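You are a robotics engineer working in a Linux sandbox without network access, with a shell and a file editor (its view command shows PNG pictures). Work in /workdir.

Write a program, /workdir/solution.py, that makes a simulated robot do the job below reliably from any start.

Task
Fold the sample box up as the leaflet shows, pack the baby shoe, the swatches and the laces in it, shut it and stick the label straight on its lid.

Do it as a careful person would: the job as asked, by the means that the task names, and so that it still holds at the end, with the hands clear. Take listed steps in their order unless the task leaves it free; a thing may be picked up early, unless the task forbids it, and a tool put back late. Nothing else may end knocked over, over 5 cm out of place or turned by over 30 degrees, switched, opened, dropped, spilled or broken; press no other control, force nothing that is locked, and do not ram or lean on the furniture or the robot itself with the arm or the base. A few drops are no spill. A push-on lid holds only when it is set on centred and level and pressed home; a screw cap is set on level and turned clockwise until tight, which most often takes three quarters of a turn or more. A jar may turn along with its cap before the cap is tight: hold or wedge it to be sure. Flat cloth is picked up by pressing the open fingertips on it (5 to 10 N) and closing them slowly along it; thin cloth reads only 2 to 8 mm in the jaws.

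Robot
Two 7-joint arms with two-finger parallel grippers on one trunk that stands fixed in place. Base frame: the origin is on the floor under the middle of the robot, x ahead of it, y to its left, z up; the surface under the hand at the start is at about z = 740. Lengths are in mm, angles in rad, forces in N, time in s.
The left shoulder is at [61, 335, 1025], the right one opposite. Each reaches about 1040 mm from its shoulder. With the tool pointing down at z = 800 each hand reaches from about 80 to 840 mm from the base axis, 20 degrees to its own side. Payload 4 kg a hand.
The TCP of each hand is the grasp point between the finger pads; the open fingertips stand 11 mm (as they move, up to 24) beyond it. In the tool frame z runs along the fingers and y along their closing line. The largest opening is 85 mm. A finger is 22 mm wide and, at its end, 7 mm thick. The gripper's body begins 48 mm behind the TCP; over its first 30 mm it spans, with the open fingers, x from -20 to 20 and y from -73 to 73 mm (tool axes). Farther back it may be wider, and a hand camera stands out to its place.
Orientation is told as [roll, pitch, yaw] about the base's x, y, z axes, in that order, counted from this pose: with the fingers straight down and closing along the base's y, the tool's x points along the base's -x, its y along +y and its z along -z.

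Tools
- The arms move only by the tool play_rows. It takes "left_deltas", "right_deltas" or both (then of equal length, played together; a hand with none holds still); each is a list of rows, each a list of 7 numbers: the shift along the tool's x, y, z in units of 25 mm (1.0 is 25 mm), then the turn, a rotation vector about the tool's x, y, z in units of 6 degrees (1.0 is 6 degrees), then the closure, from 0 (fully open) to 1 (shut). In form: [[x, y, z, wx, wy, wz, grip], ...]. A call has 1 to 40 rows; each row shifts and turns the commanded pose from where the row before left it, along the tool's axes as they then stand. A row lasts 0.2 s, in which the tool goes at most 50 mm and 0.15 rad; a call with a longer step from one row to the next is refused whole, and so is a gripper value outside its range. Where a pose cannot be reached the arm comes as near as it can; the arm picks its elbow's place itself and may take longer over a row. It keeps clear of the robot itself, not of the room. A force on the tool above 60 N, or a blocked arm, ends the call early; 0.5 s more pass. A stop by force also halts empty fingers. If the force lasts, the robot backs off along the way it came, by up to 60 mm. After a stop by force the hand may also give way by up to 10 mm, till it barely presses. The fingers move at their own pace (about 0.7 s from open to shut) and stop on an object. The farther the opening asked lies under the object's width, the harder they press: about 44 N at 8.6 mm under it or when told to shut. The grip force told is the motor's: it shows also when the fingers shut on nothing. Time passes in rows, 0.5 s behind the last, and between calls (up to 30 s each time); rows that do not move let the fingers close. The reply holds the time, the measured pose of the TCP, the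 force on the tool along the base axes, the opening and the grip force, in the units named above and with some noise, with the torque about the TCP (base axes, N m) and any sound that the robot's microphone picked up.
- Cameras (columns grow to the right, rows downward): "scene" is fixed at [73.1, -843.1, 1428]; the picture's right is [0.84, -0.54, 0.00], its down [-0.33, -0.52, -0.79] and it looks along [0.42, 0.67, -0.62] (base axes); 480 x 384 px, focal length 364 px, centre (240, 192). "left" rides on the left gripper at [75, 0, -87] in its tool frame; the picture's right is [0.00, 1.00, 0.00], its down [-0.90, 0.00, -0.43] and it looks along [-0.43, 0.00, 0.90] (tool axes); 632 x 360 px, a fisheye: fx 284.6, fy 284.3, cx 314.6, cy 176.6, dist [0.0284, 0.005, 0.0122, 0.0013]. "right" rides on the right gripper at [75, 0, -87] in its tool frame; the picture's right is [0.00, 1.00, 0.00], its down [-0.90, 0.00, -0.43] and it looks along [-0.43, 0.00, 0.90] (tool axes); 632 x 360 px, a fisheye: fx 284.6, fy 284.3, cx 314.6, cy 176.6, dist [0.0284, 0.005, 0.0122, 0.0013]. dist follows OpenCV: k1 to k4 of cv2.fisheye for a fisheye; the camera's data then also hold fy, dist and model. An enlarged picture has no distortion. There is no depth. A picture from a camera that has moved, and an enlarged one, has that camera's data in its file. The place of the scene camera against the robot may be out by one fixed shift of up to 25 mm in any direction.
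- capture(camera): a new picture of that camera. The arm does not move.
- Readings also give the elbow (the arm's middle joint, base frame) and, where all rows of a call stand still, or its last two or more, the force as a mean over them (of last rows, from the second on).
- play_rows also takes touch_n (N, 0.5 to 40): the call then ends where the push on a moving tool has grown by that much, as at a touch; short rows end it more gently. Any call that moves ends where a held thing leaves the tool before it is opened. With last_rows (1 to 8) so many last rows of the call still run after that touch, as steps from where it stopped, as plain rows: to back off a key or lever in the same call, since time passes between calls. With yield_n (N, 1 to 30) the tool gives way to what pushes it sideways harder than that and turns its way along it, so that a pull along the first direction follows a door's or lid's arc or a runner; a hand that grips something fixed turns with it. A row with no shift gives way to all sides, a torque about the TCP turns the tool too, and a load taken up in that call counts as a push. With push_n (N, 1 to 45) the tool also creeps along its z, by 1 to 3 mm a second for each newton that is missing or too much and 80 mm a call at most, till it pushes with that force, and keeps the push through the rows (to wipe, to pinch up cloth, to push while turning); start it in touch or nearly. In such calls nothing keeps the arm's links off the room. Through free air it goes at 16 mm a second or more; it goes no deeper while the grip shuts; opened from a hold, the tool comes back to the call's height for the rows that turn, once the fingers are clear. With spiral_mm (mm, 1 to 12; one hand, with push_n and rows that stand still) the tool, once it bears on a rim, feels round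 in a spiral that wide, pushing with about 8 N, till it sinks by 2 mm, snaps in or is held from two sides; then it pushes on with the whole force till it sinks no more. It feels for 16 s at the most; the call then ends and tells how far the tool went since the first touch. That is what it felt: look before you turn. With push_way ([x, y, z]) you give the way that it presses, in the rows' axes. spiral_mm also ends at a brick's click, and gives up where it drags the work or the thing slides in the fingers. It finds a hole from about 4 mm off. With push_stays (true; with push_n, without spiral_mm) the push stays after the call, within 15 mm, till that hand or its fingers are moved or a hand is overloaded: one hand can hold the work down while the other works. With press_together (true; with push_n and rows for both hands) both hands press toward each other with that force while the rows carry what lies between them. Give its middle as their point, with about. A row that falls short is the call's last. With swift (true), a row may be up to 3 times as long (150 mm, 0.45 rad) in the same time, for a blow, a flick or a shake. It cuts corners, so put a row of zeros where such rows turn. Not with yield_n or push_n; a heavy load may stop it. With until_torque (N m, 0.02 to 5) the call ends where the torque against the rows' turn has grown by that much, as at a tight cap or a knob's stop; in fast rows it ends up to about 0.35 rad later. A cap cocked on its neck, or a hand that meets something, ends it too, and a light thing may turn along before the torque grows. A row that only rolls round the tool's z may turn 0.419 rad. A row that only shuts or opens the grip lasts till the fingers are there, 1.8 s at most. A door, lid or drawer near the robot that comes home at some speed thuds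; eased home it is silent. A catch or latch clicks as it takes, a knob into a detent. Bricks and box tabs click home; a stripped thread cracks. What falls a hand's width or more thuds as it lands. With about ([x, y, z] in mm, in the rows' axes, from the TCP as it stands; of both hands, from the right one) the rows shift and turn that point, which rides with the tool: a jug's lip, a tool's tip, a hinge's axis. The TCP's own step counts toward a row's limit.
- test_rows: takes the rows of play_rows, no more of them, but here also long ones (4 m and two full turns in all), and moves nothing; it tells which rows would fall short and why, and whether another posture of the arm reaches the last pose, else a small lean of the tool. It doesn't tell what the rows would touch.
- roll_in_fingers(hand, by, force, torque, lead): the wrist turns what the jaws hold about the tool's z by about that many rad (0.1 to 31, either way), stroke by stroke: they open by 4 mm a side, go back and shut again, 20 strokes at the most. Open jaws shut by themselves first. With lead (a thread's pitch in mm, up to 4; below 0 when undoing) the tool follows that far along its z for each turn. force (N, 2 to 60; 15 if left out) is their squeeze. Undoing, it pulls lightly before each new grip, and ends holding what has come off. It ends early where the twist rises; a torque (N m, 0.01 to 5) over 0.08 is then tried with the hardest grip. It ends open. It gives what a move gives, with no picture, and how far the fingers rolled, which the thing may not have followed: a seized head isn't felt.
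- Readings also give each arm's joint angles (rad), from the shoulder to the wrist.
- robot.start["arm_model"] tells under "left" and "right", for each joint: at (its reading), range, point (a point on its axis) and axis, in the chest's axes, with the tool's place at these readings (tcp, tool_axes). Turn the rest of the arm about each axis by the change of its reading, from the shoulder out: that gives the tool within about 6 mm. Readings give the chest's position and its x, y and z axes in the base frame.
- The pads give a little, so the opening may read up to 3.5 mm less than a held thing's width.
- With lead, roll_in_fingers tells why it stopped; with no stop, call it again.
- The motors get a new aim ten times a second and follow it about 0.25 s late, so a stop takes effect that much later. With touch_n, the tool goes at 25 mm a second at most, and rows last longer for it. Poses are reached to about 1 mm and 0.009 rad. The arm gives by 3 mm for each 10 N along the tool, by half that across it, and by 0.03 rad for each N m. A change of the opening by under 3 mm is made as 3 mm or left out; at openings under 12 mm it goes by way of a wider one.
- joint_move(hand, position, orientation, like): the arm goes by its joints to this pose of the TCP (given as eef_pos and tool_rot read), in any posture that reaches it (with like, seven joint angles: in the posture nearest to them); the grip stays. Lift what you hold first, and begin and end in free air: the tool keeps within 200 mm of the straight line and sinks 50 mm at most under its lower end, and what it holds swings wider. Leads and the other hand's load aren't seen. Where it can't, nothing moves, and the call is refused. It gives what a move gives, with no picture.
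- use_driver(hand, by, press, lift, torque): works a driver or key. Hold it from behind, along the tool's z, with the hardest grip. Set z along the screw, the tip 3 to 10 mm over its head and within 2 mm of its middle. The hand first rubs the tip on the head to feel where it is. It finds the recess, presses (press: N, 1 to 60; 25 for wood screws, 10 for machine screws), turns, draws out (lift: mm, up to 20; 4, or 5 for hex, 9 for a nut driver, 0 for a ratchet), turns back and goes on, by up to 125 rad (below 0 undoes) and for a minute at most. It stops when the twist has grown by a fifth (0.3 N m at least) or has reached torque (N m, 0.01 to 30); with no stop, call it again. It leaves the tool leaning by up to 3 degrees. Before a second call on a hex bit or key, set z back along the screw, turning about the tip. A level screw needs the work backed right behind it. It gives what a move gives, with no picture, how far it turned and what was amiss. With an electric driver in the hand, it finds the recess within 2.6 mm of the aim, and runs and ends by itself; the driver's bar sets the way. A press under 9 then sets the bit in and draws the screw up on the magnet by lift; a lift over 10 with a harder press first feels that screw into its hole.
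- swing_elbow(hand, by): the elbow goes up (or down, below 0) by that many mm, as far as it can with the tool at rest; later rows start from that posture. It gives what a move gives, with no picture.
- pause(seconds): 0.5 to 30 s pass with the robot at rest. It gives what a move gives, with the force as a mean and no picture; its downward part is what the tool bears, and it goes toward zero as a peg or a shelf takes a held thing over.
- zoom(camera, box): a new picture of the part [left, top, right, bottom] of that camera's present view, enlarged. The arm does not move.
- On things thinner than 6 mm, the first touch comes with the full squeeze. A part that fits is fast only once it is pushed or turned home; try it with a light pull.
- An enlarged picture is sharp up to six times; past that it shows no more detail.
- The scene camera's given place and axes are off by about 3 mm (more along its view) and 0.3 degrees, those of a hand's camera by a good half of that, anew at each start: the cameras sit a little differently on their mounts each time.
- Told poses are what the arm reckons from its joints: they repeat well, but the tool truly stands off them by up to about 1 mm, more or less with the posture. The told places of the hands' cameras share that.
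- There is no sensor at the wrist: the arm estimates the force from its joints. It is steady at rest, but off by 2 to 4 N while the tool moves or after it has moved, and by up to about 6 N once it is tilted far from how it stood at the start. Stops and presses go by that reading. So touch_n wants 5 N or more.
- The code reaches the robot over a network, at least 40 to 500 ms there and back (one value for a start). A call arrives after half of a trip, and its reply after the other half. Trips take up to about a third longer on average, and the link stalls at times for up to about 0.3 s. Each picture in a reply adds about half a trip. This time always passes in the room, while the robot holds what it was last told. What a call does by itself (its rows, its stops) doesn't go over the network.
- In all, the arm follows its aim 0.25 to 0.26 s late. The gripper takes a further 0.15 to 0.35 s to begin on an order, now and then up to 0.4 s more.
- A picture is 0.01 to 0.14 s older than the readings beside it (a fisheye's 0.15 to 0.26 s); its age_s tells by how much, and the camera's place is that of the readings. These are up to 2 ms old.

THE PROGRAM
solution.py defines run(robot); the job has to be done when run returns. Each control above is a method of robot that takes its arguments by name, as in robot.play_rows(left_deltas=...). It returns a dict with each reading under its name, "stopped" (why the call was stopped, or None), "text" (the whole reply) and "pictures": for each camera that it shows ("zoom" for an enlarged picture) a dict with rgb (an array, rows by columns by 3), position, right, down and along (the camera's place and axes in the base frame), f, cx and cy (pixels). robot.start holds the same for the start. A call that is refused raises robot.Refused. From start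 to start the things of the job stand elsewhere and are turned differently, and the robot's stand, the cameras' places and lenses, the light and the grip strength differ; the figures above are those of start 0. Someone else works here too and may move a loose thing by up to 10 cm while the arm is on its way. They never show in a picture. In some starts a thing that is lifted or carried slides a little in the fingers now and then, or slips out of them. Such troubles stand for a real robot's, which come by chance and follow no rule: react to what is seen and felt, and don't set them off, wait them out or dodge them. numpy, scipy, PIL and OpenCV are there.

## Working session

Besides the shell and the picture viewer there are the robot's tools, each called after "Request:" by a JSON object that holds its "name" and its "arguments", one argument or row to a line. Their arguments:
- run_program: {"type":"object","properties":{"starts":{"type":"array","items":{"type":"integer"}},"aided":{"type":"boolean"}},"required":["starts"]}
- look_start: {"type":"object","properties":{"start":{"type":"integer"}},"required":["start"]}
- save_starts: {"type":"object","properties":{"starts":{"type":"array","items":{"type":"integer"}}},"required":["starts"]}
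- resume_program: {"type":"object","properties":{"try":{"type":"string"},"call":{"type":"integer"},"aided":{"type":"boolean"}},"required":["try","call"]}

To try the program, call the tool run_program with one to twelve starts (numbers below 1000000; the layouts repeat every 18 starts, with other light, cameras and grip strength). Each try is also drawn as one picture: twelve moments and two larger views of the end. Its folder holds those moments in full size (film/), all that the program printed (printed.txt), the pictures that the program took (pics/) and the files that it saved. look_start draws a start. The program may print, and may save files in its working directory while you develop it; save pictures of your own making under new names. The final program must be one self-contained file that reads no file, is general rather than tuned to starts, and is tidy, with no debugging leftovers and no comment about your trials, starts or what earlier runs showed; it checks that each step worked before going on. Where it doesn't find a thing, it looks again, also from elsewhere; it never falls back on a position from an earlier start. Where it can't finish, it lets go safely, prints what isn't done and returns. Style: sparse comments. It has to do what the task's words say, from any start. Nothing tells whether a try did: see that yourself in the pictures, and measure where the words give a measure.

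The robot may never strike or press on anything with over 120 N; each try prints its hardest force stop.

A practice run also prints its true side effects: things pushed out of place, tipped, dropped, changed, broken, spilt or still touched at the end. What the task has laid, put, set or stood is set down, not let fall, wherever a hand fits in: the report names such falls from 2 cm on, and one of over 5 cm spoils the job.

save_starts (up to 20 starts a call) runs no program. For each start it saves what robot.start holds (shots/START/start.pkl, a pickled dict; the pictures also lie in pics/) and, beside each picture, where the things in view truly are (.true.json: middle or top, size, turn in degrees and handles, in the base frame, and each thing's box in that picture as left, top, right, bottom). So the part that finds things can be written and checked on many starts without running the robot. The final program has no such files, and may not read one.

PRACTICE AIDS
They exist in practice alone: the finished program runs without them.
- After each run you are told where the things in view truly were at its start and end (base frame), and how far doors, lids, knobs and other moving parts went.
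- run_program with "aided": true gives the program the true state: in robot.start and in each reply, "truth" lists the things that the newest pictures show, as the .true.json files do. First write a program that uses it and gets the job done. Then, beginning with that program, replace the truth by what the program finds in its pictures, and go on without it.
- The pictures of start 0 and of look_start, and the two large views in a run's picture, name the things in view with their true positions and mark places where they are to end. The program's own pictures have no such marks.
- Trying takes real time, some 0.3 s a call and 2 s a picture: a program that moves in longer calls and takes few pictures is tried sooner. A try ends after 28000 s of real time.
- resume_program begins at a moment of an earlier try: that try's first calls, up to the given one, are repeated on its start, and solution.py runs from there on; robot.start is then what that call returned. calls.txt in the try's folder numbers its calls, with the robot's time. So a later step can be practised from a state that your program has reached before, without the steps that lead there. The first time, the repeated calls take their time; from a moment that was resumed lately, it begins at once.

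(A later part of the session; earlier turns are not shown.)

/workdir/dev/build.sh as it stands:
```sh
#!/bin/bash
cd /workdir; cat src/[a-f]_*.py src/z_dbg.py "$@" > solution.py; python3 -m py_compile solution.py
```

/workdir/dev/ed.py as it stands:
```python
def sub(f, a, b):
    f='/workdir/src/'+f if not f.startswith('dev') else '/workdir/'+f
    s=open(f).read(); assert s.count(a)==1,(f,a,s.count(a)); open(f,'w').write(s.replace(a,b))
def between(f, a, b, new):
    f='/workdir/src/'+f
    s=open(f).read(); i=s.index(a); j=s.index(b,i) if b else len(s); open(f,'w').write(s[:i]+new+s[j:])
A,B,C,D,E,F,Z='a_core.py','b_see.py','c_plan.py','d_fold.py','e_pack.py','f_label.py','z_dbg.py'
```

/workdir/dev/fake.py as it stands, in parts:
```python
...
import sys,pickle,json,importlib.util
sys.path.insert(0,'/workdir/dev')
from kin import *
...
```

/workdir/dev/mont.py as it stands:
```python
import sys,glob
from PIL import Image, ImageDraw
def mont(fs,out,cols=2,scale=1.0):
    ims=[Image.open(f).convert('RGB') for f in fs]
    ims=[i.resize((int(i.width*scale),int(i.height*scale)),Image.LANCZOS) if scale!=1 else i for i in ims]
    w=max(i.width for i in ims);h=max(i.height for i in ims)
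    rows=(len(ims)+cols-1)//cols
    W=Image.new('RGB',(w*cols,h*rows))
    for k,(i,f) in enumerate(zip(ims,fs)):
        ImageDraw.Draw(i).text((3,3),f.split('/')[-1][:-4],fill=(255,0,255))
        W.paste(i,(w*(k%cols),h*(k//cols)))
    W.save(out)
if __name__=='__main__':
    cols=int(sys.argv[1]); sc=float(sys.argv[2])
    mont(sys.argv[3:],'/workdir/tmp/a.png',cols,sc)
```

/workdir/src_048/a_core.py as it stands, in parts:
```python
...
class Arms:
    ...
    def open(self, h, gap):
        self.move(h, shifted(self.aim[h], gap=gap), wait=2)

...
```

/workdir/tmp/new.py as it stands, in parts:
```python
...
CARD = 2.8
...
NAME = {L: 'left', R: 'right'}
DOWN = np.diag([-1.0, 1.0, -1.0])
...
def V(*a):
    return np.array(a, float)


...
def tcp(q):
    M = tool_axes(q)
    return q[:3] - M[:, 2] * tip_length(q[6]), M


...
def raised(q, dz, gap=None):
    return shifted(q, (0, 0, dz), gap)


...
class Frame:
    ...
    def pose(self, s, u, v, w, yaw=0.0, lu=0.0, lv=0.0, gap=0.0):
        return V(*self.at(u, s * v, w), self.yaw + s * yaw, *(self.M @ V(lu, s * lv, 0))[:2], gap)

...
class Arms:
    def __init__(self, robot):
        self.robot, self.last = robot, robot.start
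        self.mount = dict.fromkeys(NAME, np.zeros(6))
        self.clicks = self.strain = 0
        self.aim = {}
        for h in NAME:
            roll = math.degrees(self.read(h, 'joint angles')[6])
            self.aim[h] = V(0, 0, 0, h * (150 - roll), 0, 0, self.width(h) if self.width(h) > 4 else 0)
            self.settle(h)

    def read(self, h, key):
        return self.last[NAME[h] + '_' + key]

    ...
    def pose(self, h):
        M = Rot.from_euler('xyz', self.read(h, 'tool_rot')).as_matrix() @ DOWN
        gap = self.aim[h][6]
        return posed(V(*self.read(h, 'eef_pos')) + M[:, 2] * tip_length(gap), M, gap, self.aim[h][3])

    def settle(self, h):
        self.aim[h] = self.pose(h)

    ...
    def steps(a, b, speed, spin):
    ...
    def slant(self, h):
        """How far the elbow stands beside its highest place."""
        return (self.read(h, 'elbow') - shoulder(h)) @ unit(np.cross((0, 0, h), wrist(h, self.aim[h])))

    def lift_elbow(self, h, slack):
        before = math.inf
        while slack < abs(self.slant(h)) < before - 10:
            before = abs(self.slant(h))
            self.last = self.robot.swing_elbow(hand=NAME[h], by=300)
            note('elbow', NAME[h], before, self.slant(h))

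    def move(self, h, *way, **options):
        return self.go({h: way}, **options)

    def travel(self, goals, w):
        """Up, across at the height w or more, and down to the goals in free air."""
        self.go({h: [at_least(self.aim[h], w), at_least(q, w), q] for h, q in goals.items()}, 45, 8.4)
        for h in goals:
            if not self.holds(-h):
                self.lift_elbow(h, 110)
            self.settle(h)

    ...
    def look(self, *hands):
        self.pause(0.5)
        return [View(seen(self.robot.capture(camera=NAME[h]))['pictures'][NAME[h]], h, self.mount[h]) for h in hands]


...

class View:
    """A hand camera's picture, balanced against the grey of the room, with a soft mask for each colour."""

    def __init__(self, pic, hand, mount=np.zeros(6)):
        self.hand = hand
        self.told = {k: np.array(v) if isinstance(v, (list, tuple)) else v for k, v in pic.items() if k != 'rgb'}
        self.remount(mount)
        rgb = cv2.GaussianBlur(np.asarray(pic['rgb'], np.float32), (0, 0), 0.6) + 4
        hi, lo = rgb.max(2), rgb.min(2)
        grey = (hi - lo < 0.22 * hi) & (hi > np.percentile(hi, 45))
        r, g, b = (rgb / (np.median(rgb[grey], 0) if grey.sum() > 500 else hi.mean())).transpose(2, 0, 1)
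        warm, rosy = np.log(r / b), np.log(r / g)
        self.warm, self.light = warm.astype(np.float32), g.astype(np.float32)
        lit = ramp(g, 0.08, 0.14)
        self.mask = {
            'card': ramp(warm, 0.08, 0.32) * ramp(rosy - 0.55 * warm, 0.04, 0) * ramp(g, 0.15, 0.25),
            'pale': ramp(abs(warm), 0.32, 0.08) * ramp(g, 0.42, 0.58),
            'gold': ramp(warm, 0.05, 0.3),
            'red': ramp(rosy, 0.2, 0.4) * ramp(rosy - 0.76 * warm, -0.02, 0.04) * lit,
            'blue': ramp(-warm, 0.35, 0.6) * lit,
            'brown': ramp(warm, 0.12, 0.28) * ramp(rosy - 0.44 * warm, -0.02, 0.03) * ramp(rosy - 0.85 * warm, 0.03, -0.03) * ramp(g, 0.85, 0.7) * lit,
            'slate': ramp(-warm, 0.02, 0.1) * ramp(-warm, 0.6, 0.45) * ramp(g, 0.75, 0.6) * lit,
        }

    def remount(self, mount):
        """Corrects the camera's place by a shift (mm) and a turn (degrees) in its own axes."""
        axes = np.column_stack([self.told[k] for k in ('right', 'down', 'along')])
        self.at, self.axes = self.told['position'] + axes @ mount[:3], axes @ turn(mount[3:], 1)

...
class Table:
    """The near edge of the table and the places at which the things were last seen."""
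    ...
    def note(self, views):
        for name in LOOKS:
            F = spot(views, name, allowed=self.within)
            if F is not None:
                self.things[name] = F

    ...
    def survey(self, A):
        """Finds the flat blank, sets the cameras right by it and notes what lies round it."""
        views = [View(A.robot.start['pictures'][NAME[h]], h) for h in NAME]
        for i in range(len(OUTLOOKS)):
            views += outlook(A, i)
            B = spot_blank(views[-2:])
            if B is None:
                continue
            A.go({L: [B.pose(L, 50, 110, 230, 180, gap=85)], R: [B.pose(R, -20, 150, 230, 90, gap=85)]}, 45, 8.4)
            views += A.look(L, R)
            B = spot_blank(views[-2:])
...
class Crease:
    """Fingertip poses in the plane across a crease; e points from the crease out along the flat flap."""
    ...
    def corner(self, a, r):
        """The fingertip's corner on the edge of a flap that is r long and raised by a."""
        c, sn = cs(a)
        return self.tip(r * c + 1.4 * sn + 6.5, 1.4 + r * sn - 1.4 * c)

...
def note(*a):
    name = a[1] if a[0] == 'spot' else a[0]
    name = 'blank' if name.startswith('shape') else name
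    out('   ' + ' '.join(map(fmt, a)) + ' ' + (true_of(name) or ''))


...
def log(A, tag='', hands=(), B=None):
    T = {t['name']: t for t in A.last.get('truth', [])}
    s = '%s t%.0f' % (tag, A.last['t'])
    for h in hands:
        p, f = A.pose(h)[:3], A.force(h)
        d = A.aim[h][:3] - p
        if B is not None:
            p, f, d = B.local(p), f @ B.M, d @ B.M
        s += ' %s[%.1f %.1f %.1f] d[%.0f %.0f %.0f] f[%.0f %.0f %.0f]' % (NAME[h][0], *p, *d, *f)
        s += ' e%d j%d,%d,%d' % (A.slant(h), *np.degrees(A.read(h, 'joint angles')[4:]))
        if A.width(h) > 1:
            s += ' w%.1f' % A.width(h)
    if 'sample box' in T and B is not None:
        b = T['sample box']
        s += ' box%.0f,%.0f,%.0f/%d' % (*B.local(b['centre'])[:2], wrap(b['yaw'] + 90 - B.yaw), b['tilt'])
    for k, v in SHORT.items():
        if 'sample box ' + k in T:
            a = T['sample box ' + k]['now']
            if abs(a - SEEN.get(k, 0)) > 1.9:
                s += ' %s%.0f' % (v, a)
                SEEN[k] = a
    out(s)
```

```bash
cd /workdir; cat > dev/wb2.py <<'EOF'
import glob,sys,numpy as np,cv2
from PIL import Image
def load(f): return cv2.GaussianBlur(np.asarray(Image.open(f).convert('RGB'),np.float32),(0,0),0.6)+4
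def cast(rgb):
    rgb=rgb[rgb.min(2)>0.6*np.percentile(rgb.min(2),90)]
    warm=np.log(rgb[:,0]/rgb[:,2]); steps=np.arange(-0.4,0.5,0.01)
    count=np.array([(abs(warm-x)<0.03).sum() for x in steps])
    x=steps[np.argmax(count>0.3*count.max())]
    m=np.median(rgb[abs(warm-x-0.03)<0.06],0)
    return m/m[1]
def ref(rgb,k):
    hi,lo=rgb.max(2),rgb.min(2); grey=(hi-lo<k*hi)&(hi>np.percentile(hi,45))
    return np.median(rgb[grey],0),grey.sum()
for d in sorted(sum([glob.glob('/workdir/runs/%s_start*'%a) for a in sys.argv[1:]],[])):
    for cam in('left','right'):
        fs=sorted(glob.glob(d+'/pics/*_%s.png'%cam)); c=cast(load(fs[0])); o=[]; W=[]
        for f in fs:
            rgb=load(f); a,_=ref(rgb,0.22); b,n=ref(rgb/c,0.15); W.append(np.log(b[0]/b[2]))
            if abs(np.log(b[1]/a[1]))>0.08 or n<5000: o.append((f.split('/')[-1][:3],int(a[1]),int(b[1]),int(n)))
        if o or max(map(abs,W))>0.03: print(d[-12:],cam[0],'%.2f'%np.log(c[0]/c[2]),'res %.2f..%.2f'%(min(W),max(W)),o)
for f in sorted(glob.glob('/workdir/shots/*/pics/*left.png')+glob.glob('/workdir/shots/*/pics/*right.png')):
    rgb=load(f); c=cast(rgb); a,_=ref(rgb,0.22)
    if abs(np.log(c[0]/c[2])-np.log(a[0]/a[2]))>0.02: print(f,np.log(c[0]/c[2]),np.log(a[0]/a[2]))
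EOF
python3 dev/wb2.py 047 048 049; ls shots | wc -l
```

```text
/047_start10 r 0.02 res -0.02..0.04 []
/047_start13 l 0.07 res -0.03..0.02 []
/047_start13 r 0.07 res -0.04..0.03 []
/047_start14 r 0.16 res -0.01..0.03 []
/047_start16 r 0.13 res -0.00..0.06 []
s/047_start9 r 0.13 res -0.00..0.04 []
048_start185 l 0.04 res -0.03..-0.01 []
048_start185 r 0.06 res -0.01..0.03 []
048_start186 l 0.12 res -0.00..0.03 []
048_start186 r 0.01 res -0.00..0.03 []
048_start190 r 0.11 res -0.00..0.05 []
048_start192 r 0.24 res -0.01..0.02 [('162', 156, 141, 112632), ('182', 161, 144, 114576), ('186', 168, 151, 114507), ('191', 172, 153, 120557), ('203', 156, 140, 116604), ('243', 163, 145, 121887), ('273', 166, 143, 111496)]
049_start185 l 0.04 res -0.03..-0.01 []
049_start185 r 0.06 res -0.01..0.03 []
049_start190 r 0.11 res -0.00..0.05 []
049_start207 r 0.16 res -0.01..0.03 []
049_start209 r -0.15 res -0.00..0.02 [('010', 207, 231, 86708), ('015', 171, 191, 48025), ('033', 201, 226, 85594), ('038', 165, 184, 48195), ('058', 213, 237, 86156), ('064', 160, 188, 47493)]
049_start215 r 0.13 res -0.00..0.04 []
22
```

```bash
cd /workdir; python3 - <<'EOF'
import sys
sys.path.insert(0,'/workdir/dev')
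from ed import *
between(B,"class View:","        warm, rosy = np.log(r / b)",'''def smooth(pic):
    return cv2.GaussianBlur(np.asarray(pic['rgb'], np.float32), (0, 0), 0.6) + 4


def colour_cast(pic):
    """How a camera shows grey: the coolest of the colours that are common in the bright parts of a picture."""
    rgb = smooth(pic)
    rgb = rgb[rgb.min(2) > 0.6 * np.percentile(rgb.min(2), 90)]
    warm, steps = np.log(rgb[:, 0] / rgb[:, 2]), np.arange(-0.4, 0.5, 0.01)
    count = V(*[(abs(warm - x) < 0.03).sum() for x in steps])
    grey = np.median(rgb[abs(warm - steps[np.argmax(count > 0.3 * count.max())] - 0.03) < 0.06], 0)
    return grey / grey[1]


class View:
    """A hand camera's picture, balanced against the grey of the room, with a soft mask for each colour."""

    def __init__(self, pic, hand, cast, mount=np.zeros(6)):
        self.hand = hand
        self.told = {k: np.array(v) if isinstance(v, (list, tuple)) else v for k, v in pic.items() if k != 'rgb'}
        self.remount(mount)
        rgb = smooth(pic) / cast
        hi, lo = rgb.max(2), rgb.min(2)
        grey = (hi - lo < 0.15 * hi) & (hi > np.percentile(hi, 45))
        r, g, b = (rgb / (np.median(rgb[grey], 0) if grey.sum() > 500 else hi.mean())).transpose(2, 0, 1)
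''')
sub(A,"        self.mount = dict.fromkeys(NAME, np.zeros(6))\n","        self.cast = {h: colour_cast(self.last['pictures'][NAME[h]]) for h in NAME}\n        self.mount = dict.fromkeys(NAME, np.zeros(6))\n")
sub(A,"['pictures'][NAME[h]], h, self.mount[h])","['pictures'][NAME[h]], h, self.cast[h], self.mount[h])")
sub(C,"View(A.robot.start['pictures'][NAME[h]], h)","View(A.robot.start['pictures'][NAME[h]], h, A.cast[h])")
EOF
head -5 runs/049_start190/calls.txt | cut -c1-300; grep -n 'elbow\|^set\|^gripped\|^wall\|^outside\|^hem' runs/049_start190/log.txt | cut -c1-160; sed -n 1,60p dev/fake.py
```

```text
1 7.7 s play_rows
2 8.9 s pause
3 9.0 s capture
4 9.3 s capture
5 14.4 s play_rows
10:   elbow left 175.50 146.47 
11:   elbow left 146.47 136.75 
13:   elbow left 142.22 142.22 
27:   elbow left 165.67 145.49 
28:   elbow left 145.49 145.86 
30:   elbow left 145.50 145.50 
52:hem t192 r[1.0 -185.2 41.4] d[-1 -2 -0] f[-1 2 -2] e120 j-7,4,158 w3.3 box0,1,-0/0 RO3 RT5 RI55
64:outside 0.00 clicks 2 t244 box-1,-1,1/0 RT82 RI97
65:wall held t250 r[-10.7 -90.9 48.1] d[1 1 -10] f[-4 -7 19] e-71 j-22,46,144 w9.6 l[74.7 61.1 175.5] d[0 0 -9] f[-2 0 15] e146 j-30,77,-62 w3.3 box-1,-1,1/0 F8
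74:hem t300 l[-0.7 185.2 42.0] d[1 2 -1] f[-1 -2 -1] e261 j63,77,148 w2.7 box-2,-3,-0/0 LI57
87:outside 0.00 clicks 2 t350 box-2,-2,-0/0
89:   elbow left 234.36 108.91 
100:gripped t387 r[719.6 -171.8 757.2] d[-1 -1 1] f[0 0 -0] e-104 j-50,78,18 w32.7
101:set t397 r[25.1 18.8 24.1] d[0 -1 -2] f[-2 -0 5] e-130 j-38,57,53 w32.7 box-0,-2,0/0
102:   elbow left 117.60 99.77 
111:   elbow right 118.47 -44.00 
114:gripped t428 r[520.0 -158.9 738.5] d[-0 -0 -1] f[-0 0 -1] e-41 j-15,38,94 w66.0
115:set t438 r[-28.9 0.9 1.5] d[-1 -1 -2] f[0 0 2] e5 j0,56,123 w66.0 box-0,-3,0/0
119:   elbow left 150.09 106.69 
127:gripped t469 l[461.3 332.6 737.1] d[1 0 -1] f[0 1 1] e117 j45,33,61 w75.9
130:   elbow left 180.26 110.12 
131:   elbow left 110.12 110.53 
140:   elbow left 163.74 73.88 
143:gripped t504 l[546.1 345.7 736.1] d[0 -0 0] f[2 0 -1] e136 j45,46,146 w75.9
144:set t512 l[-27.0 0.4 18.5] d[0 -0 -4] f[-1 1 6] e164 j51,54,126 w75.9 box-3,-1,0/0
145:   elbow left 155.90 105.08 
161:   elbow right 126.80 -29.84 
163:   elbow left 199.95 64.58 
"""Kinematic stand-in for the robot: follows rows by IK, reports limits. usage: fake.py start..."""
import sys,pickle,json,importlib.util
sys.path.insert(0,'/workdir/dev')
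from kin import *
from lay import things
import os
NEAR=int(os.environ.get('NEAR',45))
class Fake:
    class Refused(Exception): pass
    def __init__(s,n):
        s.start=pickle.load(open('/workdir/shots/%d/start.pkl'%n,'rb')); s.T=list(things(n).values()); s.start['truth']=s.T
        s.K={h:Kin(h,s.start) for h in ('left','right')}; s.q={h:V(*s.start[h+'_joint angles']) for h in s.K}
        s.P={h:(V(*s.start[h+'_eef_pos']),Rot.from_euler('xyz',s.start[h+'_tool_rot']).as_matrix()@R0) for h in s.K}
        s.g={h:85. for h in s.K}; s.t=0; s.pref={h:q.copy() for h,q in s.q.items()}
    def reply(s,txt=''):
        r={'t':s.t,'stopped':None,'text':txt,'truth':s.T}
        for h in s.K:
            p,M=s.P[h]
            r.update({h+'_eef_pos':p,h+'_tool_rot':Rot.from_matrix(M@R0).as_euler('xyz'),h+'_wrist_force':[0,0,0],h+'_ft_torque':[0,0,0],h+'_gripper_width':s.g[h],h+'_joint angles':s.q[h]})
        return r
    def body(s,h):
        p,M,ax,pt=s.K[h].fk(s.q[h]); el,wr=pt[3],p-M[:,2]*309
        t=np.linspace(0,1,14)[:,None]
        P=np.vstack([el+(wr-el)*t,wr+(p-M[:,2]*95-wr)*t,p+M@V(75,0,-90),p+M@V(0,45,-60),p+M@V(0,-45,-60),p+M@V(0,0,-25),p+M@V(0,0,10)])
        return P,np.r_[np.full(28,45.),22,22,22,25,13]
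    def play_rows(s,**kw):
        txt=[]; hs=[h for h in s.K if kw.get(h+'_deltas')]; n=len(kw[hs[0]+'_deltas']); worst={h:0 for h in hs}; lim={h:set() for h in hs}; near=(999,)
        for i in range(n):
            for h in hs:
                p,M=s.P[h]; r=V(*kw[h+'_deltas'][i]); k=3 if kw.get('swift') else 1
                assert np.linalg.norm(r[:3])<=2.0*k and np.linalg.norm(r[3:6])*math.radians(6)<=0.15*k and 0<=r[6]<=1,r
                p=p+M@r[:3]*25; M=M@turn(r[3:6],6); s.g[h]=85*(1-r[6]); s.P[h]=(p,M)
                s.q[h],e,a=s.K[h].ik(p,M,s.q[h],1,15); worst[h]=max(worst[h],round(e+a*3))
                lim[h]|={i+1 for i in range(7) if min(abs(s.q[h][i]-s.K[h].lim[i]))<0.05}
            (P,r),(Q,u)=s.body('left'),s.body('right')
            d=np.linalg.norm(P[:,None]-Q[None],axis=-1)-r[:,None]-u[None]
            near=min(near,(int(d.min()),*map(int,np.unravel_index(d.argmin(),d.shape))))
        for h in hs:
            if worst[h]>2 or lim[h]: txt.append('%s SHORT %d lim%s q%s'%(h,worst[h],sorted(lim[h]),np.degrees(s.q[h]).astype(int)))
        if near[0]<NEAR: txt.append('NEAR%s'%(near,))
        s.t+=n*0.2+0.7
        if txt: print('[!!',*txt,end=']')
        return s.reply()
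    def pause(s,seconds): s.t+=seconds; return s.reply()
    def capture(s,camera): return {"truth":s.T,"pictures":s.start.get("pictures")}
    def zoom(s,**k): return {}
if __name__=='__main__':
    for n in map(int,sys.argv[1:]):
        sp=importlib.util.spec_from_file_location('sol','/workdir/solution.py'); m=importlib.util.module_from_spec(sp); sp.loader.exec_module(m)
        m.SEEN["back wall"]=80; m.log=lambda A,tag='',*a,**k:print(tag,end=';'); m.survey=lambda *a:None; m.see=lambda *a:None
        print('=== start',n); f=Fake(n); m.run(f); print('t',f.t)
```

```bash
cd /workdir; python3 - <<'EOF'
import pickle,numpy as np
for n in range(18):
    s=pickle.load(open('shots/%d/start.pkl'%n,'rb'))
    print(n,*[ (np.degrees(s[h+'_joint angles']).astype(int).tolist(),np.round(s[h+'_eef_pos']).astype(int).tolist()) for h in('left','right')])
m=s['arm_model']['left']
print(m)
EOF
cat dev/kin.py
```

```text
0 ([15, 24, -26, 80, 11, 77, 137], [453, 80, 1031]) ([33, 24, 66, 89, -22, 81, -145], [473, -408, 1047])
1 ([-29, 26, -58, 86, 22, 80, 149], [475, 263, 1044]) ([-8, 32, -45, 82, 23, 74, 141], [515, -175, 991])
2 ([-12, 30, -44, 88, 21, 70, 145], [501, 208, 977]) ([-15, 16, -49, 88, 12, 81, 145], [420, -187, 1074])
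3 ([0, 18, -36, 86, 11, 78, 143], [436, 147, 1054]) ([-32, 35, -75, 84, 33, 86, 137], [482, -250, 1046])
4 ([-6, 18, -24, 82, 7, 79, 161], [484, 247, 1061]) ([-13, 32, -49, 83, 24, 75, 141], [508, -194, 996])
5 ([-4, 15, -37, 84, 9, 82, 146], [428, 168, 1080]) ([-20, 35, -53, 84, 29, 74, 144], [527, -241, 979])
6 ([-8, 21, -28, 88, 10, 72, 158], [487, 241, 1015]) ([-22, 32, -58, 88, 28, 75, 141], [494, -227, 998])
7 ([-4, 27, -37, 76, 16, 81, 148], [512, 185, 1047]) ([-21, 33, -53, 83, 26, 77, 146], [520, -247, 1004])
8 ([-3, 16, -36, 86, 10, 80, 145], [430, 164, 1068]) ([-25, 27, -53, 91, 22, 72, 148], [480, -255, 997])
9 ([25, 21, 51, 90, -17, 75, -152], [482, 401, 1024]) ([37, 17, -6, 87, 2, 75, 134], [374, -37, 1037])
10 ([-50, 39, -94, 91, 39, 91, 136], [440, 319, 1057]) ([6, 23, -34, 83, 13, 77, 138], [447, -108, 1036])
11 ([18, 23, -21, 77, 8, 80, 140], [453, 79, 1052]) ([-39, 36, -82, 88, 36, 86, 136], [468, -277, 1041])
12 ([-32, 39, -63, 81, 35, 80, 148], [542, 315, 993]) ([7, 33, -30, 69, 16, 81, 143], [532, -113, 1026])
13 ([-1, 22, -43, 82, 15, 81, 138], [442, 128, 1063]) ([38, 28, 65, 85, -26, 82, -152], [508, -348, 1038])
14 ([-24, 34, -53, 85, 28, 73, 147], [525, 269, 980]) ([-6, 32, -44, 80, 22, 75, 141], [517, -168, 995])
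15 ([-8, 23, -31, 85, 12, 74, 155], [494, 227, 1020]) ([-22, 33, -57, 90, 29, 72, 139], [492, -229, 976])
16 ([-37, 42, -70, 83, 39, 81, 146], [534, 328, 989]) ([0, 32, -35, 76, 18, 76, 143], [524, -146, 1005])
17 ([0, 23, -42, 81, 15, 80, 136], [445, 116, 1055]) ([-27, 41, -61, 79, 36, 80, 146], [556, -289, 981])
{'at': [0.01676, 0.40788, -0.7367, 1.42681, 0.27262, 1.4097, 2.38691], 'range': [[-3.05433, 3.05433], [-2.19911, 2.19911], [-3.05433, 3.05433], [0.03491, 2.53073], [-3.05433, 3.05433], [-2.04204, 2.04204], [-3.05433, 3.05433]], 'point': [[60.0, 330.0, -128.4], [60.1, 335.4, 0.0], [143.6, 340.4, 193.1], [223.0, 334.3, 388.0], [368.8, 188.5, 356.5], [444.8, 116.7, 339.7], [444.8, 116.3, 172.2]], 'axis': [[0.0, 0.0, -1.0], [0.0167, 0.9999, 0.0], [0.3966, -0.0066, 0.918], [0.6291, 0.7303, -0.2665], [0.7186, -0.677, -0.159], [0.6857, 0.7279, -0.0007], [0.0005, -0.0015, -1.0]], 'slides': [False, False, False, False, False, False, False], 'tcp': [444.8, 116.1, 30.2], 'tool_axes': [[-1.0, 0.0008, -0.0005], [0.0008, 1.0, -0.0015], [0.0005, -0.0015, -1.0]]}
import pickle,sys
sys.path.insert(0,'/workdir/dev')
from core import *
S0=pickle.load(open('/workdir/shots/0/start.pkl','rb'))
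class Kin:
    def __init__(s,h,st=S0):
        m=st['arm_model'][h]; s.at=V(*m['at']); s.ax=np.array([unit(a) for a in m['axis']]); s.pt=np.array(m['point'])+V(*st['chest position'])
        s.tcp=V(*m['tcp'])+V(*st['chest position']); s.R=np.array(m['tool_axes']).T; s.lim=np.array(m['range'])
    def fk(s,q):
        R=np.eye(3); t=np.zeros(3); ax=[];pt=[]
        for i in range(7):
            a=R@s.ax[i]; p=R@s.pt[i]+t; ax.append(a); pt.append(p)
            Q=cv2.Rodrigues(a*(q[i]-s.at[i]))[0]
            R=Q@R; t=Q@(t-p)+p
        return R@s.tcp+t,R@s.R,np.array(ax),np.array(pt)
    def ik(s,p,R,q,pref=None,n=60):
        q=q.copy()
        for _ in range(n):
            P,Q,ax,pt=s.fk(q)
            e=np.r_[(p-P)/300,rotvec(R@Q.T)]
            J=np.r_[np.cross(ax,P-pt).T/300,ax.T]
            Ji=J.T@np.linalg.inv(J@J.T+1e-4*np.eye(6))
            dq=Ji@e
            if pref is not None:
                up=np.r_[np.cross(ax[:3],pt[3]-pt[:3])[:,2]/420,0,0,0,0]
                m=0.35; g=np.maximum(0,s.lim[:,0]+m-q)-np.maximum(0,q-s.lim[:,1]+m)
                dq+=(np.eye(7)-np.linalg.pinv(J,1e-3)@J)@(up*0.02+g*0.2)*(1 if _<n-4 else 0)
            dq*=min(1,0.3/max(1e-9,abs(dq).max()))
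            q=np.clip(q+dq,s.lim[:,0],s.lim[:,1])
            if abs(dq).max()<1e-4: break
        return q,np.linalg.norm(e[:3])*300,np.degrees(np.linalg.norm(e[3:]))
```

```bash
cd /workdir; sed -n 1,32p runs/049_start190/log.txt | cut -c1-150; grep -n swing runs/049_start190/calls.txt | head -20; python3 - <<'EOF'
import sys
sys.path.insert(0,'/workdir/dev')
from ed import *
sub(Z,"s += ' e%d j%d,%d,%d' % (A.slant(h), *np.degrees(A.read(h, 'joint angles')[4:]))","s += ' e%d j%d,%d,%d|%d,%d,%d' % (A.slant(h), *np.degrees(A.read(h, 'joint angles'))[[0, 1, 2, 4, 5, 6]])")
sub(A,"note('elbow', NAME[h], before, self.slant(h))","note('elbow', NAME[h], before, self.slant(h), np.degrees(self.read(h, 'joint angles')).round(), self.last['text'].split('\\n')[0][:150])")
EOF
cat > dev/t_el.py <<'EOF'


def run(robot):
    A, table = Arms(robot), Table()
    J = lambda tag: print(tag, *[(round(A.slant(h)), np.degrees(A.read(h, 'joint angles')).round().astype(int).tolist()) for h in NAME])
    J('start')
    go0 = A.go
    def go(*a, **k):
        r = go0(*a, **k); J('go'); return r
    A.go = go
    B = table.survey(A)
    J('surveyed')
    hold = B.pose(L, 10, -25, CARD + 2.8, 180, 14, 25)
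    C = Crease(B, R, (-64, 30), (-1, 0), 90)
    A.travel({L: raised(hold, 50), R: raised(C.corner(0, 74.5), 55)}, 80)
    J('down')
    r = robot.swing_elbow(hand='left', by=300); A.last = r
    print(r['text'][:300]); J('swung')
EOF
dev/build.sh dev/t_el.py
```

```text
   spot blank 0.84 (495.0,70.0,-27.0) T(495,68,-26)
   spot blank 0.86 (495.0,70.0,-27.0) T(495,68,-26)
   spot baby shoe 0.96 (684.6,-169.9,-168.0) T(697,-179,-169)
   spot swatches 0.97 (520.0,-159.0,-166.0) T(521,-162,-168)
   spot laces 0.82 (464.2,333.8,170.0) T(463,332,-10)
   spot boot 0.69 (580.0,-399.0,8.0) T(583,-408,-180)
   spot label 0.93 (656.8,385.8,-26.0) T(657,386,-25)
   survey 6 376.00 (494.9,69.9,-26.0) [0.7, 0.3, -1.7, -0.0, -0.0, -0.0] [0.2, -0.0, -1.8, -0.2, 0.0, 0.0] 
   place 33.03 461.00 50.00 -15 6.04 277.45 704.10 
   elbow left 175.50 146.47 
   elbow left 146.47 136.75 
   blank (493.1,70.5,-25.9) 84 91 T(495,68,-26)
   elbow left 142.22 142.22 
push -2.8 t33 r[-135.2 -31.7 -1.3] d[9 0 0] f[-11 0 -1] e32 j9,42,2 l[9.5 -24.9 5.1] d[-10 1 -16] f[7 -0 24] e148 j20,63,-8 box2,-1,-0/0
peeled t36 r[-81.4 -31.5 63.7] d[4 -0 -2] f[-3 -0 1] e34 j8,52,8 box2,-1,-0/0 F79
pinched 64 t44 r[-83.3 -50.3 41.5] d[0 0 -1] f[1 1 -1] e-22 j30,44,-23 w3.3 box2,-1,-0/0 F63
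 !! t49 stopped in row 5 (right hand): the held thing left the tool; the commanded pose is now the measured one
   spot blank 0.72 (510.0,65.0,-27.0) T(510,63,-26)
   spot blank 0.75 (510.0,65.0,-27.0) T(510,63,-26)
   spot baby shoe 0.96 (685.8,-170.7,-168.0) T(698,-179,-169)
   spot swatches 1.01 (521.0,-158.8,-166.0) T(521,-162,-168)
   spot laces 0.83 (464.0,332.8,170.0) T(463,332,-10)
   spot boot 0.66 (581.0,-399.0,8.0) T(583,-408,-180)
   spot label 0.94 (656.4,384.9,-26.0) T(657,386,-25)
   survey 6 380.00 (509.9,64.1,-26.1) [1.4, 0.1, -1.5, -0.1, -0.1, -0.0] [0.8, 0.1, -1.8, -0.2, -0.0, 0.0] 
   place 41.85 465.00 60.00 -15 5.67 280.69 708.72 
   elbow left 165.67 145.49 
   elbow left 145.49 145.86 
   blank (510.3,63.3,-25.8) 63 60 T(510,63,-26)
   elbow left 145.50 145.50 
push -1.8 t84 r[-136.2 -30.8 7.1] d[10 -0 -8] f[-15 -6 16] e-8 j-1,42,11 l[9.7 -25.4 4.8] d[-11 1 -16] f[8 -1 25] e154 j25,67,-11 box-0,-0,-0/0 F52
push -3.7 t88 r[-134.3 -31.4 6.7] d[8 -0 -8] f[-14 -7 17] e-7 j0,42,11 l[9.7 -25.4 4.8] d[-11 1 -16] f[8 -1 25] e154 j25,67,-11 box-0,-0,-0/0 F57
10:10 24.2 s swing_elbow
11:11 25.2 s swing_elbow
16:16 29.3 s swing_elbow
38:38 75.1 s swing_elbow
39:39 76.1 s swing_elbow
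44:44 80.2 s swing_elbow
186:186 362.8 s swing_elbow
207:207 404.4 s swing_elbow
217:217 419.6 s swing_elbow
235:235 454.4 s swing_elbow
251:251 481.9 s swing_elbow
252:252 482.8 s swing_elbow
260:260 495.8 s swing_elbow
273:273 520.2 s swing_elbow
320:320 633.0 s swing_elbow
325:325 647.0 s swing_elbow
```

Request:
{"name": "run_program", "arguments": {
  "starts": [190],
  "aided": true
}}

```text
start 190: the program ran to its end; ended at 26 s after 12 calls; force stops 0; side effects: none; picture: runs/050_start190/film.png
truly, at the start (base frame, mm): sample box middle [495.0, 68.0, 741.0], turned -116.0 degrees; baby shoe middle [697.0, -179.0, 762.0], turned 101.0 degrees; sample box inside top [498.0, 67.0, 743.0], turned -116.0 degrees; swatches middle [521.0, -162.0, 748.0], turned 102.0 degrees; laces middle [463.0, 332.0, 749.0], turned -10.0 degrees; label middle [657.0, 386.0, 815.0], turned -115.0 degrees; sample box left front ear middle [459.0, 217.0, 741.0], turned to -0.0 degrees (shut 90.0, open 0.0); sample box left wall top middle [567.0, 217.0, 741.0], turned to 0.0 degrees (shut 90.0, open 0.0); sample box left inner wall middle [582.0, 250.0, 741.0], turned to 0.0 degrees (shut 90.0, open 0.0); sample box left outer wall middle [550.0, 183.0, 741.0], turned to 0.0 degrees (shut 90.0, open 0.0); sample box front wall middle [407.0, 111.0, 741.0], turned to 0.0 degrees (shut 90.0, open 0.0); label feeder middle [690.0, 370.0, 777.0], turned -115.0 degrees; sample box left back ear middle [634.0, 133.0, 741.0], turned to 0.0 degrees (shut 90.0, open 0.0); sample box right inner wall middle [407.0, -113.0, 741.0], turned to 0.0 degrees (shut 90.0, open 0.0); sample box right wall top middle [423.0, -80.0, 741.0], turned to 0.0 degrees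 (shut 90.0, open 0.0); sample box right outer wall middle [439.0, -46.0, 741.0], turned to 0.0 degrees (shut 90.0, open 0.0)
truly, at the end (base frame, mm): sample box middle [495.0, 68.0, 741.0], turned -116.0 degrees; baby shoe middle [697.0, -179.0, 762.0], turned 101.0 degrees; sample box inside top [498.0, 67.0, 743.0], turned -116.0 degrees; swatches middle [521.0, -162.0, 748.0], turned 102.0 degrees; laces middle [463.0, 332.0, 749.0], turned -10.0 degrees; label middle [657.0, 386.0, 815.0], turned -115.0 degrees; sample box front wall middle [407.0, 111.0, 741.0], turned to 0.0 degrees (shut 90.0, open 0.0); sample box back wall middle [583.0, 26.0, 741.0], turned to -0.0 degrees (shut 90.0, open 0.0); sample box right front ear middle [356.0, 4.0, 741.0], turned to -0.0 degrees (shut 90.0, open 0.0); sample box right outer wall middle [439.0, -46.0, 741.0], turned to 0.0 degrees (shut 90.0, open 0.0); sample box right back ear middle [530.0, -80.0, 741.0], turned to 0.0 degrees (shut 90.0, open 0.0); sample box left outer wall middle [550.0, 183.0, 741.0], turned to 0.0 degrees (shut 90.0, open 0.0); sample box right wall top middle [423.0, -80.0, 741.0], turned to 0.0 degrees (shut 90.0, open 0.0); sample box left front ear middle [459.0, 217.0, 741.0], turned to -0.0 degrees (shut 90.0, open 0.0); sample box left back ear middle [634.0, 133.0, 741.0], turned to 0.0 degrees (shut 90.0, open 0.0); sample box left wall top middle [567.0, 217.0, 741.0], turned to 0.0 degrees (shut 90.0, open 0.0)
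truly, parts that move: sample box left front ear turns from 90 (shut) to 0 (open) degrees: -0 at the start, -0 to -0 on the way, -0 at the end; sample box left wall top turns from 90 (shut) to 0 (open) degrees: 0 at the start, 0 to 0 on the way, 0 at the end; sample box left inner wall turns from 90 (shut) to 0 (open) degrees: 0 at the start, 0 to 0 on the way, 0 at the end; sample box left outer wall turns from 90 (shut) to 0 (open) degrees: 0 at the start, 0 to 0 on the way, 0 at the end; sample box front wall turns from 90 (shut) to 0 (open) degrees: 0 at the start, 0 to 0 on the way, 0 at the end; sample box left back ear turns from 90 (shut) to 0 (open) degrees: 0 at the start, 0 to 0 on the way, 0 at the end; sample box right inner wall turns from 90 (shut) to 0 (open) degrees: 0 at the start, 0 to 0 on the way, 0 at the end; sample box right wall top turns from 90 (shut) to 0 (open) degrees: 0 at the start, 0 to 0 on the way, 0 at the end
start (230, [140, -49, 84, 94, 49, 92, 124]) (47, [11, 20, -26, 78, 9, 84, 143])
go (59, [152, -21, 139, 82, 14, 82, -103]) (-35, [19, 18, 25, 81, -8, 83, -85])
go (140, [169, -49, 117, 68, 42, 86, -19]) (25, [31, 23, -11, 91, 5, 67, 22])
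surveyed (141, [169, -49, 117, 68, 42, 86, -19]) (24, [31, 23, -11, 91, 5, 67, 22])
go (177, [170, -70, 116, 73, 32, 76, -20]) (34, [50, 44, -10, 87, 9, 50, 1])
down (139, [175, -63, 131, 73, 18, 72, -10]) (36, [50, 43, -10, 88, 9, 50, 1])
t: 26.1
left_eef_pos: [501.3, 50.3, 816.8]
left_tool_rot: [0.447, -0.241, 2.632]
left_wrist_force: [-0.1, -0.6, -0.9]
left_ft_torque: [0.13, 0.07, -0.03]
left_gripper_width: 0.0
left_finger_force: 18.4
left_joint angles: [3.049, -1.107, 2.288, 1.267, 0.314, 1.255, -0.175]
left_elbow: [433.9, 347.7, 
swung (138, [175, -63, 131, 73, 18, 72, -10]) (36, [50, 43, -10, 88, 9, 50, 1])
```

Request:
{"name": "save_starts", "arguments": {
  "starts": [190,208,226,244,300,301,302,303,304,305,306,307,308,309,310,311,312,313,314,315]
}}

```text
shots/190: start.pkl, pics/000_scene.true.json, pics/000_right.true.json, pics/000_left.true.json
shots/208: start.pkl, pics/000_scene.true.json, pics/000_right.true.json, pics/000_left.true.json
shots/226: start.pkl, pics/000_scene.true.json, pics/000_right.true.json, pics/000_left.true.json
shots/244: start.pkl, pics/000_scene.true.json, pics/000_right.true.json, pics/000_left.true.json
shots/300: start.pkl, pics/000_scene.true.json, pics/000_right.true.json, pics/000_left.true.json
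shots/301: start.pkl, pics/000_scene.true.json, pics/000_right.true.json, pics/000_left.true.json
shots/302: start.pkl, pics/000_scene.true.json, pics/000_right.true.json, pics/000_left.true.json
shots/303: start.pkl, pics/000_scene.true.json, pics/000_right.true.json, pics/000_left.true.json
shots/304: start.pkl, pics/000_scene.true.json, pics/000_right.true.json, pics/000_left.true.json
shots/305: start.pkl, pics/000_scene.true.json, pics/000_right.true.json, pics/000_left.true.json
shots/306: start.pkl, pics/000_scene.true.json, pics/000_right.true.json, pics/000_left.true.json
shots/307: start.pkl, pics/000_scene.true.json, pics/000_right.true.json, pics/000_left.true.json
shots/308: start.pkl, pics/000_scene.true.json, pics/000_right.true.json, pics/000_left.true.json
shots/309: start.pkl, pics/000_scene.true.json, pics/000_right.true.json, pics/000_left.true.json
shots/310: start.pkl, pics/000_scene.true.json, pics/000_right.true.json, pics/000_left.true.json
shots/311: start.pkl, pics/000_scene.true.json, pics/000_right.true.json, pics/000_left.true.json
shots/312: start.pkl, pics/000_scene.true.json, pics/000_right.true.json, pics/000_left.true.json
shots/313: start.pkl, pics/000_scene.true.json, pics/000_right.true.json, pics/000_left.true.json
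shots/314: start.pkl, pics/000_scene.true.json, pics/000_right.true.json, pics/000_left.true.json
shots/315: start.pkl, pics/000_scene.true.json, pics/000_right.true.json, pics/000_left.true.json
```

Request:
{"name": "save_starts", "arguments": {
  "starts": [316,317,318,319,320,321,322,323,324,325,326,327,328,329,330,331,332,333,334,335]
}}

```text
shots/316: start.pkl, pics/000_scene.true.json, pics/000_right.true.json, pics/000_left.true.json
shots/317: start.pkl, pics/000_scene.true.json, pics/000_right.true.json, pics/000_left.true.json
shots/318: start.pkl, pics/000_scene.true.json, pics/000_right.true.json, pics/000_left.true.json
shots/319: start.pkl, pics/000_scene.true.json, pics/000_right.true.json, pics/000_left.true.json
shots/320: start.pkl, pics/000_scene.true.json, pics/000_right.true.json, pics/000_left.true.json
shots/321: start.pkl, pics/000_scene.true.json, pics/000_right.true.json, pics/000_left.true.json
shots/322: start.pkl, pics/000_scene.true.json, pics/000_right.true.json, pics/000_left.true.json
shots/323: start.pkl, pics/000_scene.true.json, pics/000_right.true.json, pics/000_left.true.json
shots/324: start.pkl, pics/000_scene.true.json, pics/000_right.true.json, pics/000_left.true.json
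shots/325: start.pkl, pics/000_scene.true.json, pics/000_right.true.json, pics/000_left.true.json
shots/326: start.pkl, pics/000_scene.true.json, pics/000_right.true.json, pics/000_left.true.json
shots/327: start.pkl, pics/000_scene.true.json, pics/000_right.true.json, pics/000_left.true.json
shots/328: start.pkl, pics/000_scene.true.json, pics/000_right.true.json, pics/000_left.true.json
shots/329: start.pkl, pics/000_scene.true.json, pics/000_right.true.json, pics/000_left.true.json
shots/330: start.pkl, pics/000_scene.true.json, pics/000_right.true.json, pics/000_left.true.json
shots/331: start.pkl, pics/000_scene.true.json, pics/000_right.true.json, pics/000_left.true.json
shots/332: start.pkl, pics/000_scene.true.json, pics/000_right.true.json, pics/000_left.true.json
shots/333: start.pkl, pics/000_scene.true.json, pics/000_right.true.json, pics/000_left.true.json
shots/334: start.pkl, pics/000_scene.true.json, pics/000_right.true.json, pics/000_left.true.json
shots/335: start.pkl, pics/000_scene.true.json, pics/000_right.true.json, pics/000_left.true.json
```

```bash
cd /workdir; python3 - <<'EOF'
import pickle,numpy as np,glob
for n in sorted(int(d.split('/')[1]) for d in glob.glob('shots/*')):
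    if n<18: continue
    s=pickle.load(open('shots/%d/start.pkl'%n,'rb'))
    print(n,n%18,*[ '%s %s'%(np.degrees(s[h+'_joint angles']).astype(int).tolist(),np.round(s[h+'_eef_pos']).astype(int).tolist()) for h in('left','right')])
EOF
python3 dev/wb2.py
```

```text
30 12 [-10, 21, -30, 89, 11, 71, 158] [484, 247, 1012] [4, 33, -35, 70, 19, 82, 141] [530, -121, 1028]
32 14 [-5, 14, -36, 88, 8, 79, 148] [423, 180, 1068] [-21, 33, -61, 83, 29, 80, 139] [500, -215, 1023]
50 14 [-15, 22, -39, 86, 14, 76, 155] [485, 246, 1033] [0, 32, -39, 72, 19, 82, 142] [524, -144, 1034]
68 14 [-11, 27, -41, 84, 18, 74, 148] [501, 210, 1008] [-8, 32, -45, 82, 23, 74, 141] [514, -176, 990]
190 10 [139, -48, 84, 93, 48, 91, 123] [477, 262, 1012] [10, 19, -26, 78, 8, 84, 143] [444, -118, 1081]
208 10 [-47, 39, -94, 87, 39, 94, 135] [448, 309, 1073] [15, 22, -24, 77, 9, 81, 140] [451, -92, 1060]
226 10 [35, 28, 68, 79, -26, 88, -150] [508, 368, 1075] [3, 34, -34, 77, 19, 74, 141] [528, -129, 984]
244 10 [-22, 20, -41, 91, 13, 73, 158] [468, 277, 1023] [1, 21, -38, 83, 13, 79, 139] [442, -128, 1051]
300 12 [-24, 22, -50, 82, 16, 83, 154] [476, 262, 1072] [7, 21, -31, 82, 11, 79, 140] [445, -113, 1050]
301 13 [10, 36, -28, 73, 16, 74, 141] [535, 94, 976] [23, 32, 52, 76, -25, 83, -152] [555, -380, 1028]
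302 14 [-34, 44, -72, 80, 41, 85, 144] [542, 316, 998] [-16, 31, -55, 80, 26, 80, 141] [505, -202, 1028]
303 15 [-23, 34, -45, 81, 24, 74, 156] [548, 306, 984] [-18, 32, -55, 84, 26, 77, 141] [501, -210, 1008]
304 16 [-36, 33, -64, 88, 30, 77, 148] [496, 304, 1004] [13, 21, -25, 76, 9, 84, 141] [449, -98, 1078]
305 17 [-7, 27, -39, 80, 17, 78, 148] [507, 195, 1029] [-25, 30, -57, 90, 26, 73, 144] [485, -244, 995]
306 0 [11, 35, -28, 70, 16, 77, 141] [535, 92, 992] [-44, 32, -83, 86, 32, 89, 141] [456, -295, 1073]
307 1 [-9, 22, -32, 83, 12, 77, 155] [492, 231, 1037] [-13, 30, -50, 79, 23, 80, 143] [508, -194, 1029]
308 2 [-14, 28, -48, 81, 21, 79, 145] [502, 208, 1032] [-3, 32, -41, 79, 21, 75, 142] [521, -157, 997]
309 3 [-9, 26, -39, 82, 17, 76, 149] [503, 203, 1018] [-28, 30, -66, 81, 27, 86, 143] [485, -246, 1065]
310 4 [-16, 22, -41, 83, 15, 80, 154] [486, 243, 1053] [-2, 32, -40, 77, 20, 77, 142] [521, -153, 1010]
311 5 [-7, 22, -32, 78, 11, 81, 155] [496, 221, 1063] [-27, 29, -63, 83, 26, 82, 143] [486, -244, 1047]
312 6 [5, 19, -30, 83, 10, 79, 143] [440, 132, 1059] [-14, 32, -50, 85, 25, 73, 141] [506, -198, 985]
313 7 [-1, 21, -43, 81, 14, 82, 138] [441, 130, 1070] [-33, 30, -72, 80, 29, 89, 142] [478, -259, 1080]
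314 8 [-7, 14, -38, 86, 9, 81, 148] [422, 182, 1078] [-4, 31, -41, 78, 20, 77, 143] [517, -168, 1011]
315 9 [10, 17, 32, 86, -9, 78, -156] [471, 430, 1053] [38, 18, -5, 86, 1, 75, 135] [375, -33, 1035]
316 10 [-7, 20, -26, 86, 9, 75, 159] [485, 246, 1036] [-2, 19, -39, 87, 12, 77, 142] [435, -150, 1048]
317 11 [19, 24, -21, 72, 8, 84, 139] [455, 69, 1072] [-44, 35, -85, 88, 35, 88, 139] [456, -295, 1056]
318 12 [-36, 41, -76, 87, 40, 83, 138] [505, 288, 1003] [-8, 33, -46, 83, 24, 72, 140] [515, -174, 977]
319 13 [5, 35, -34, 74, 19, 75, 140] [532, 109, 982] [-32, 32, -56, 89, 27, 73, 152] [506, -307, 987]
320 14 [-8, 25, -37, 78, 15, 81, 150] [504, 204, 1049] [-1, 20, -41, 83, 13, 81, 140] [439, -137, 1065]
321 15 [-6, 22, -27, 88, 10, 72, 158] [490, 236, 1012] [0, 20, -38, 81, 12, 82, 141] [440, -135, 1073]
322 16 [35, 37, 70, 90, -35, 78, -141] [520, 377, 980] [0, 33, -36, 79, 20, 73, 141] [524, -144, 978]
323 17 [-2, 23, -44, 85, 16, 77, 136] [441, 128, 1039] [-39, 34, -83, 82, 34, 92, 138] [468, -276, 1081]
324 0 [7, 32, -28, 71, 15, 79, 144] [530, 121, 1020] [-47, 38, -88, 92, 38, 87, 136] [449, -306, 1038]
325 1 [-38, 30, -61, 88, 27, 77, 153] [491, 326, 1014] [2, 32, -36, 72, 18, 81, 143] [526, -137, 1028]
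326 2 [-18, 29, -51, 86, 23, 75, 144] [497, 220, 1005] [1, 32, -37, 73, 19, 79, 142] [526, -134, 1018]
327 3 [-9, 31, -49, 75, 23, 83, 142] [514, 177, 1046] [-6, 31, -44, 74, 21, 82, 142] [517, -167, 1041]
328 4 [-7, 24, -35, 79, 14, 79, 151] [502, 206, 1044] [-13, 32, -50, 82, 24, 76, 141] [508, -193, 1006]
329 5 [-26, 41, -73, 88, 40, 80, 130] [498, 218, 987] [0, 20, -39, 84, 13, 79, 140] [439, -136, 1052]
330 6 [-1, 22, -44, 82, 15, 81, 137] [442, 127, 1058] [-12, 32, -51, 80, 25, 79, 140] [510, -186, 1016]
331 7 [0, 23, -42, 84, 16, 78, 136] [444, 119, 1040] [-44, 38, -86, 92, 38, 86, 135] [457, -294, 1031]
332 8 [-1, 18, -37, 86, 11, 78, 143] [435, 151, 1055] [-6, 33, -43, 82, 23, 73, 141] [516, -169, 980]
333 9 [32, 25, 65, 93, -23, 76, -143] [470, 415, 1019] [19, 22, -18, 75, 6, 83, 142] [452, -86, 1072]
334 10 [-44, 25, -72, 86, 24, 85, 150] [451, 302, 1075] [-2, 19, -40, 83, 12, 80, 141] [437, -143, 1064]
335 11 [-4, 32, -41, 81, 21, 74, 142] [518, 166, 992] [-29, 32, -61, 79, 28, 84, 148] [512, -278, 1045]
/workdir/shots/302/pics/000_right.png 0.3453823 0.20687813
```

```bash
cd /workdir; python3 - <<'EOF'
import sys
sys.path.insert(0,'/workdir/dev')
from ed import *
sub(A,'''    def move(self, h, *way, **options):''','''    def unwind(self, h):
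        """Brings an empty arm whose shoulder or wrist stands the other way round into its usual posture."""
        joints = np.degrees(self.read(h, 'joint angles'))
        if max(abs(joints[[0, 2]])) > 120 or joints[5] < 0:
            q = V(390, h * 330, 1080, h * 150, 0, 0, self.aim[h][6])
            self.travel({h: q}, 290)
            p, M = tcp(q)
            try:
                self.last = self.robot.joint_move(hand=NAME[h], position=p.tolist(), like=[0, 0.1, 0, 1.5, 0, 1.5, 0],
                                                  orientation=Rot.from_matrix(M @ DOWN).as_euler('xyz').tolist())
            except self.robot.Refused as why:
                note('refused', why)
                return
            note('unwound', joints.round(), np.degrees(self.read(h, 'joint angles')).round())
            self.settle(h)

    def move(self, h, *way, **options):''')
sub(C,'''        views = [View(A.robot.start['pictures'][NAME[h]], h, A.cast[h]) for h in NAME]
''','''        views = [View(A.robot.start['pictures'][NAME[h]], h, A.cast[h]) for h in NAME]
        for h in NAME:
            A.unwind(h)
''')
EOF
dev/build.sh dev/t_el.py; python3 dev/mont.py 2 1.0 shots/302/pics/000_right.png shots/302/pics/000_left.png
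```

```text
(no output)
```

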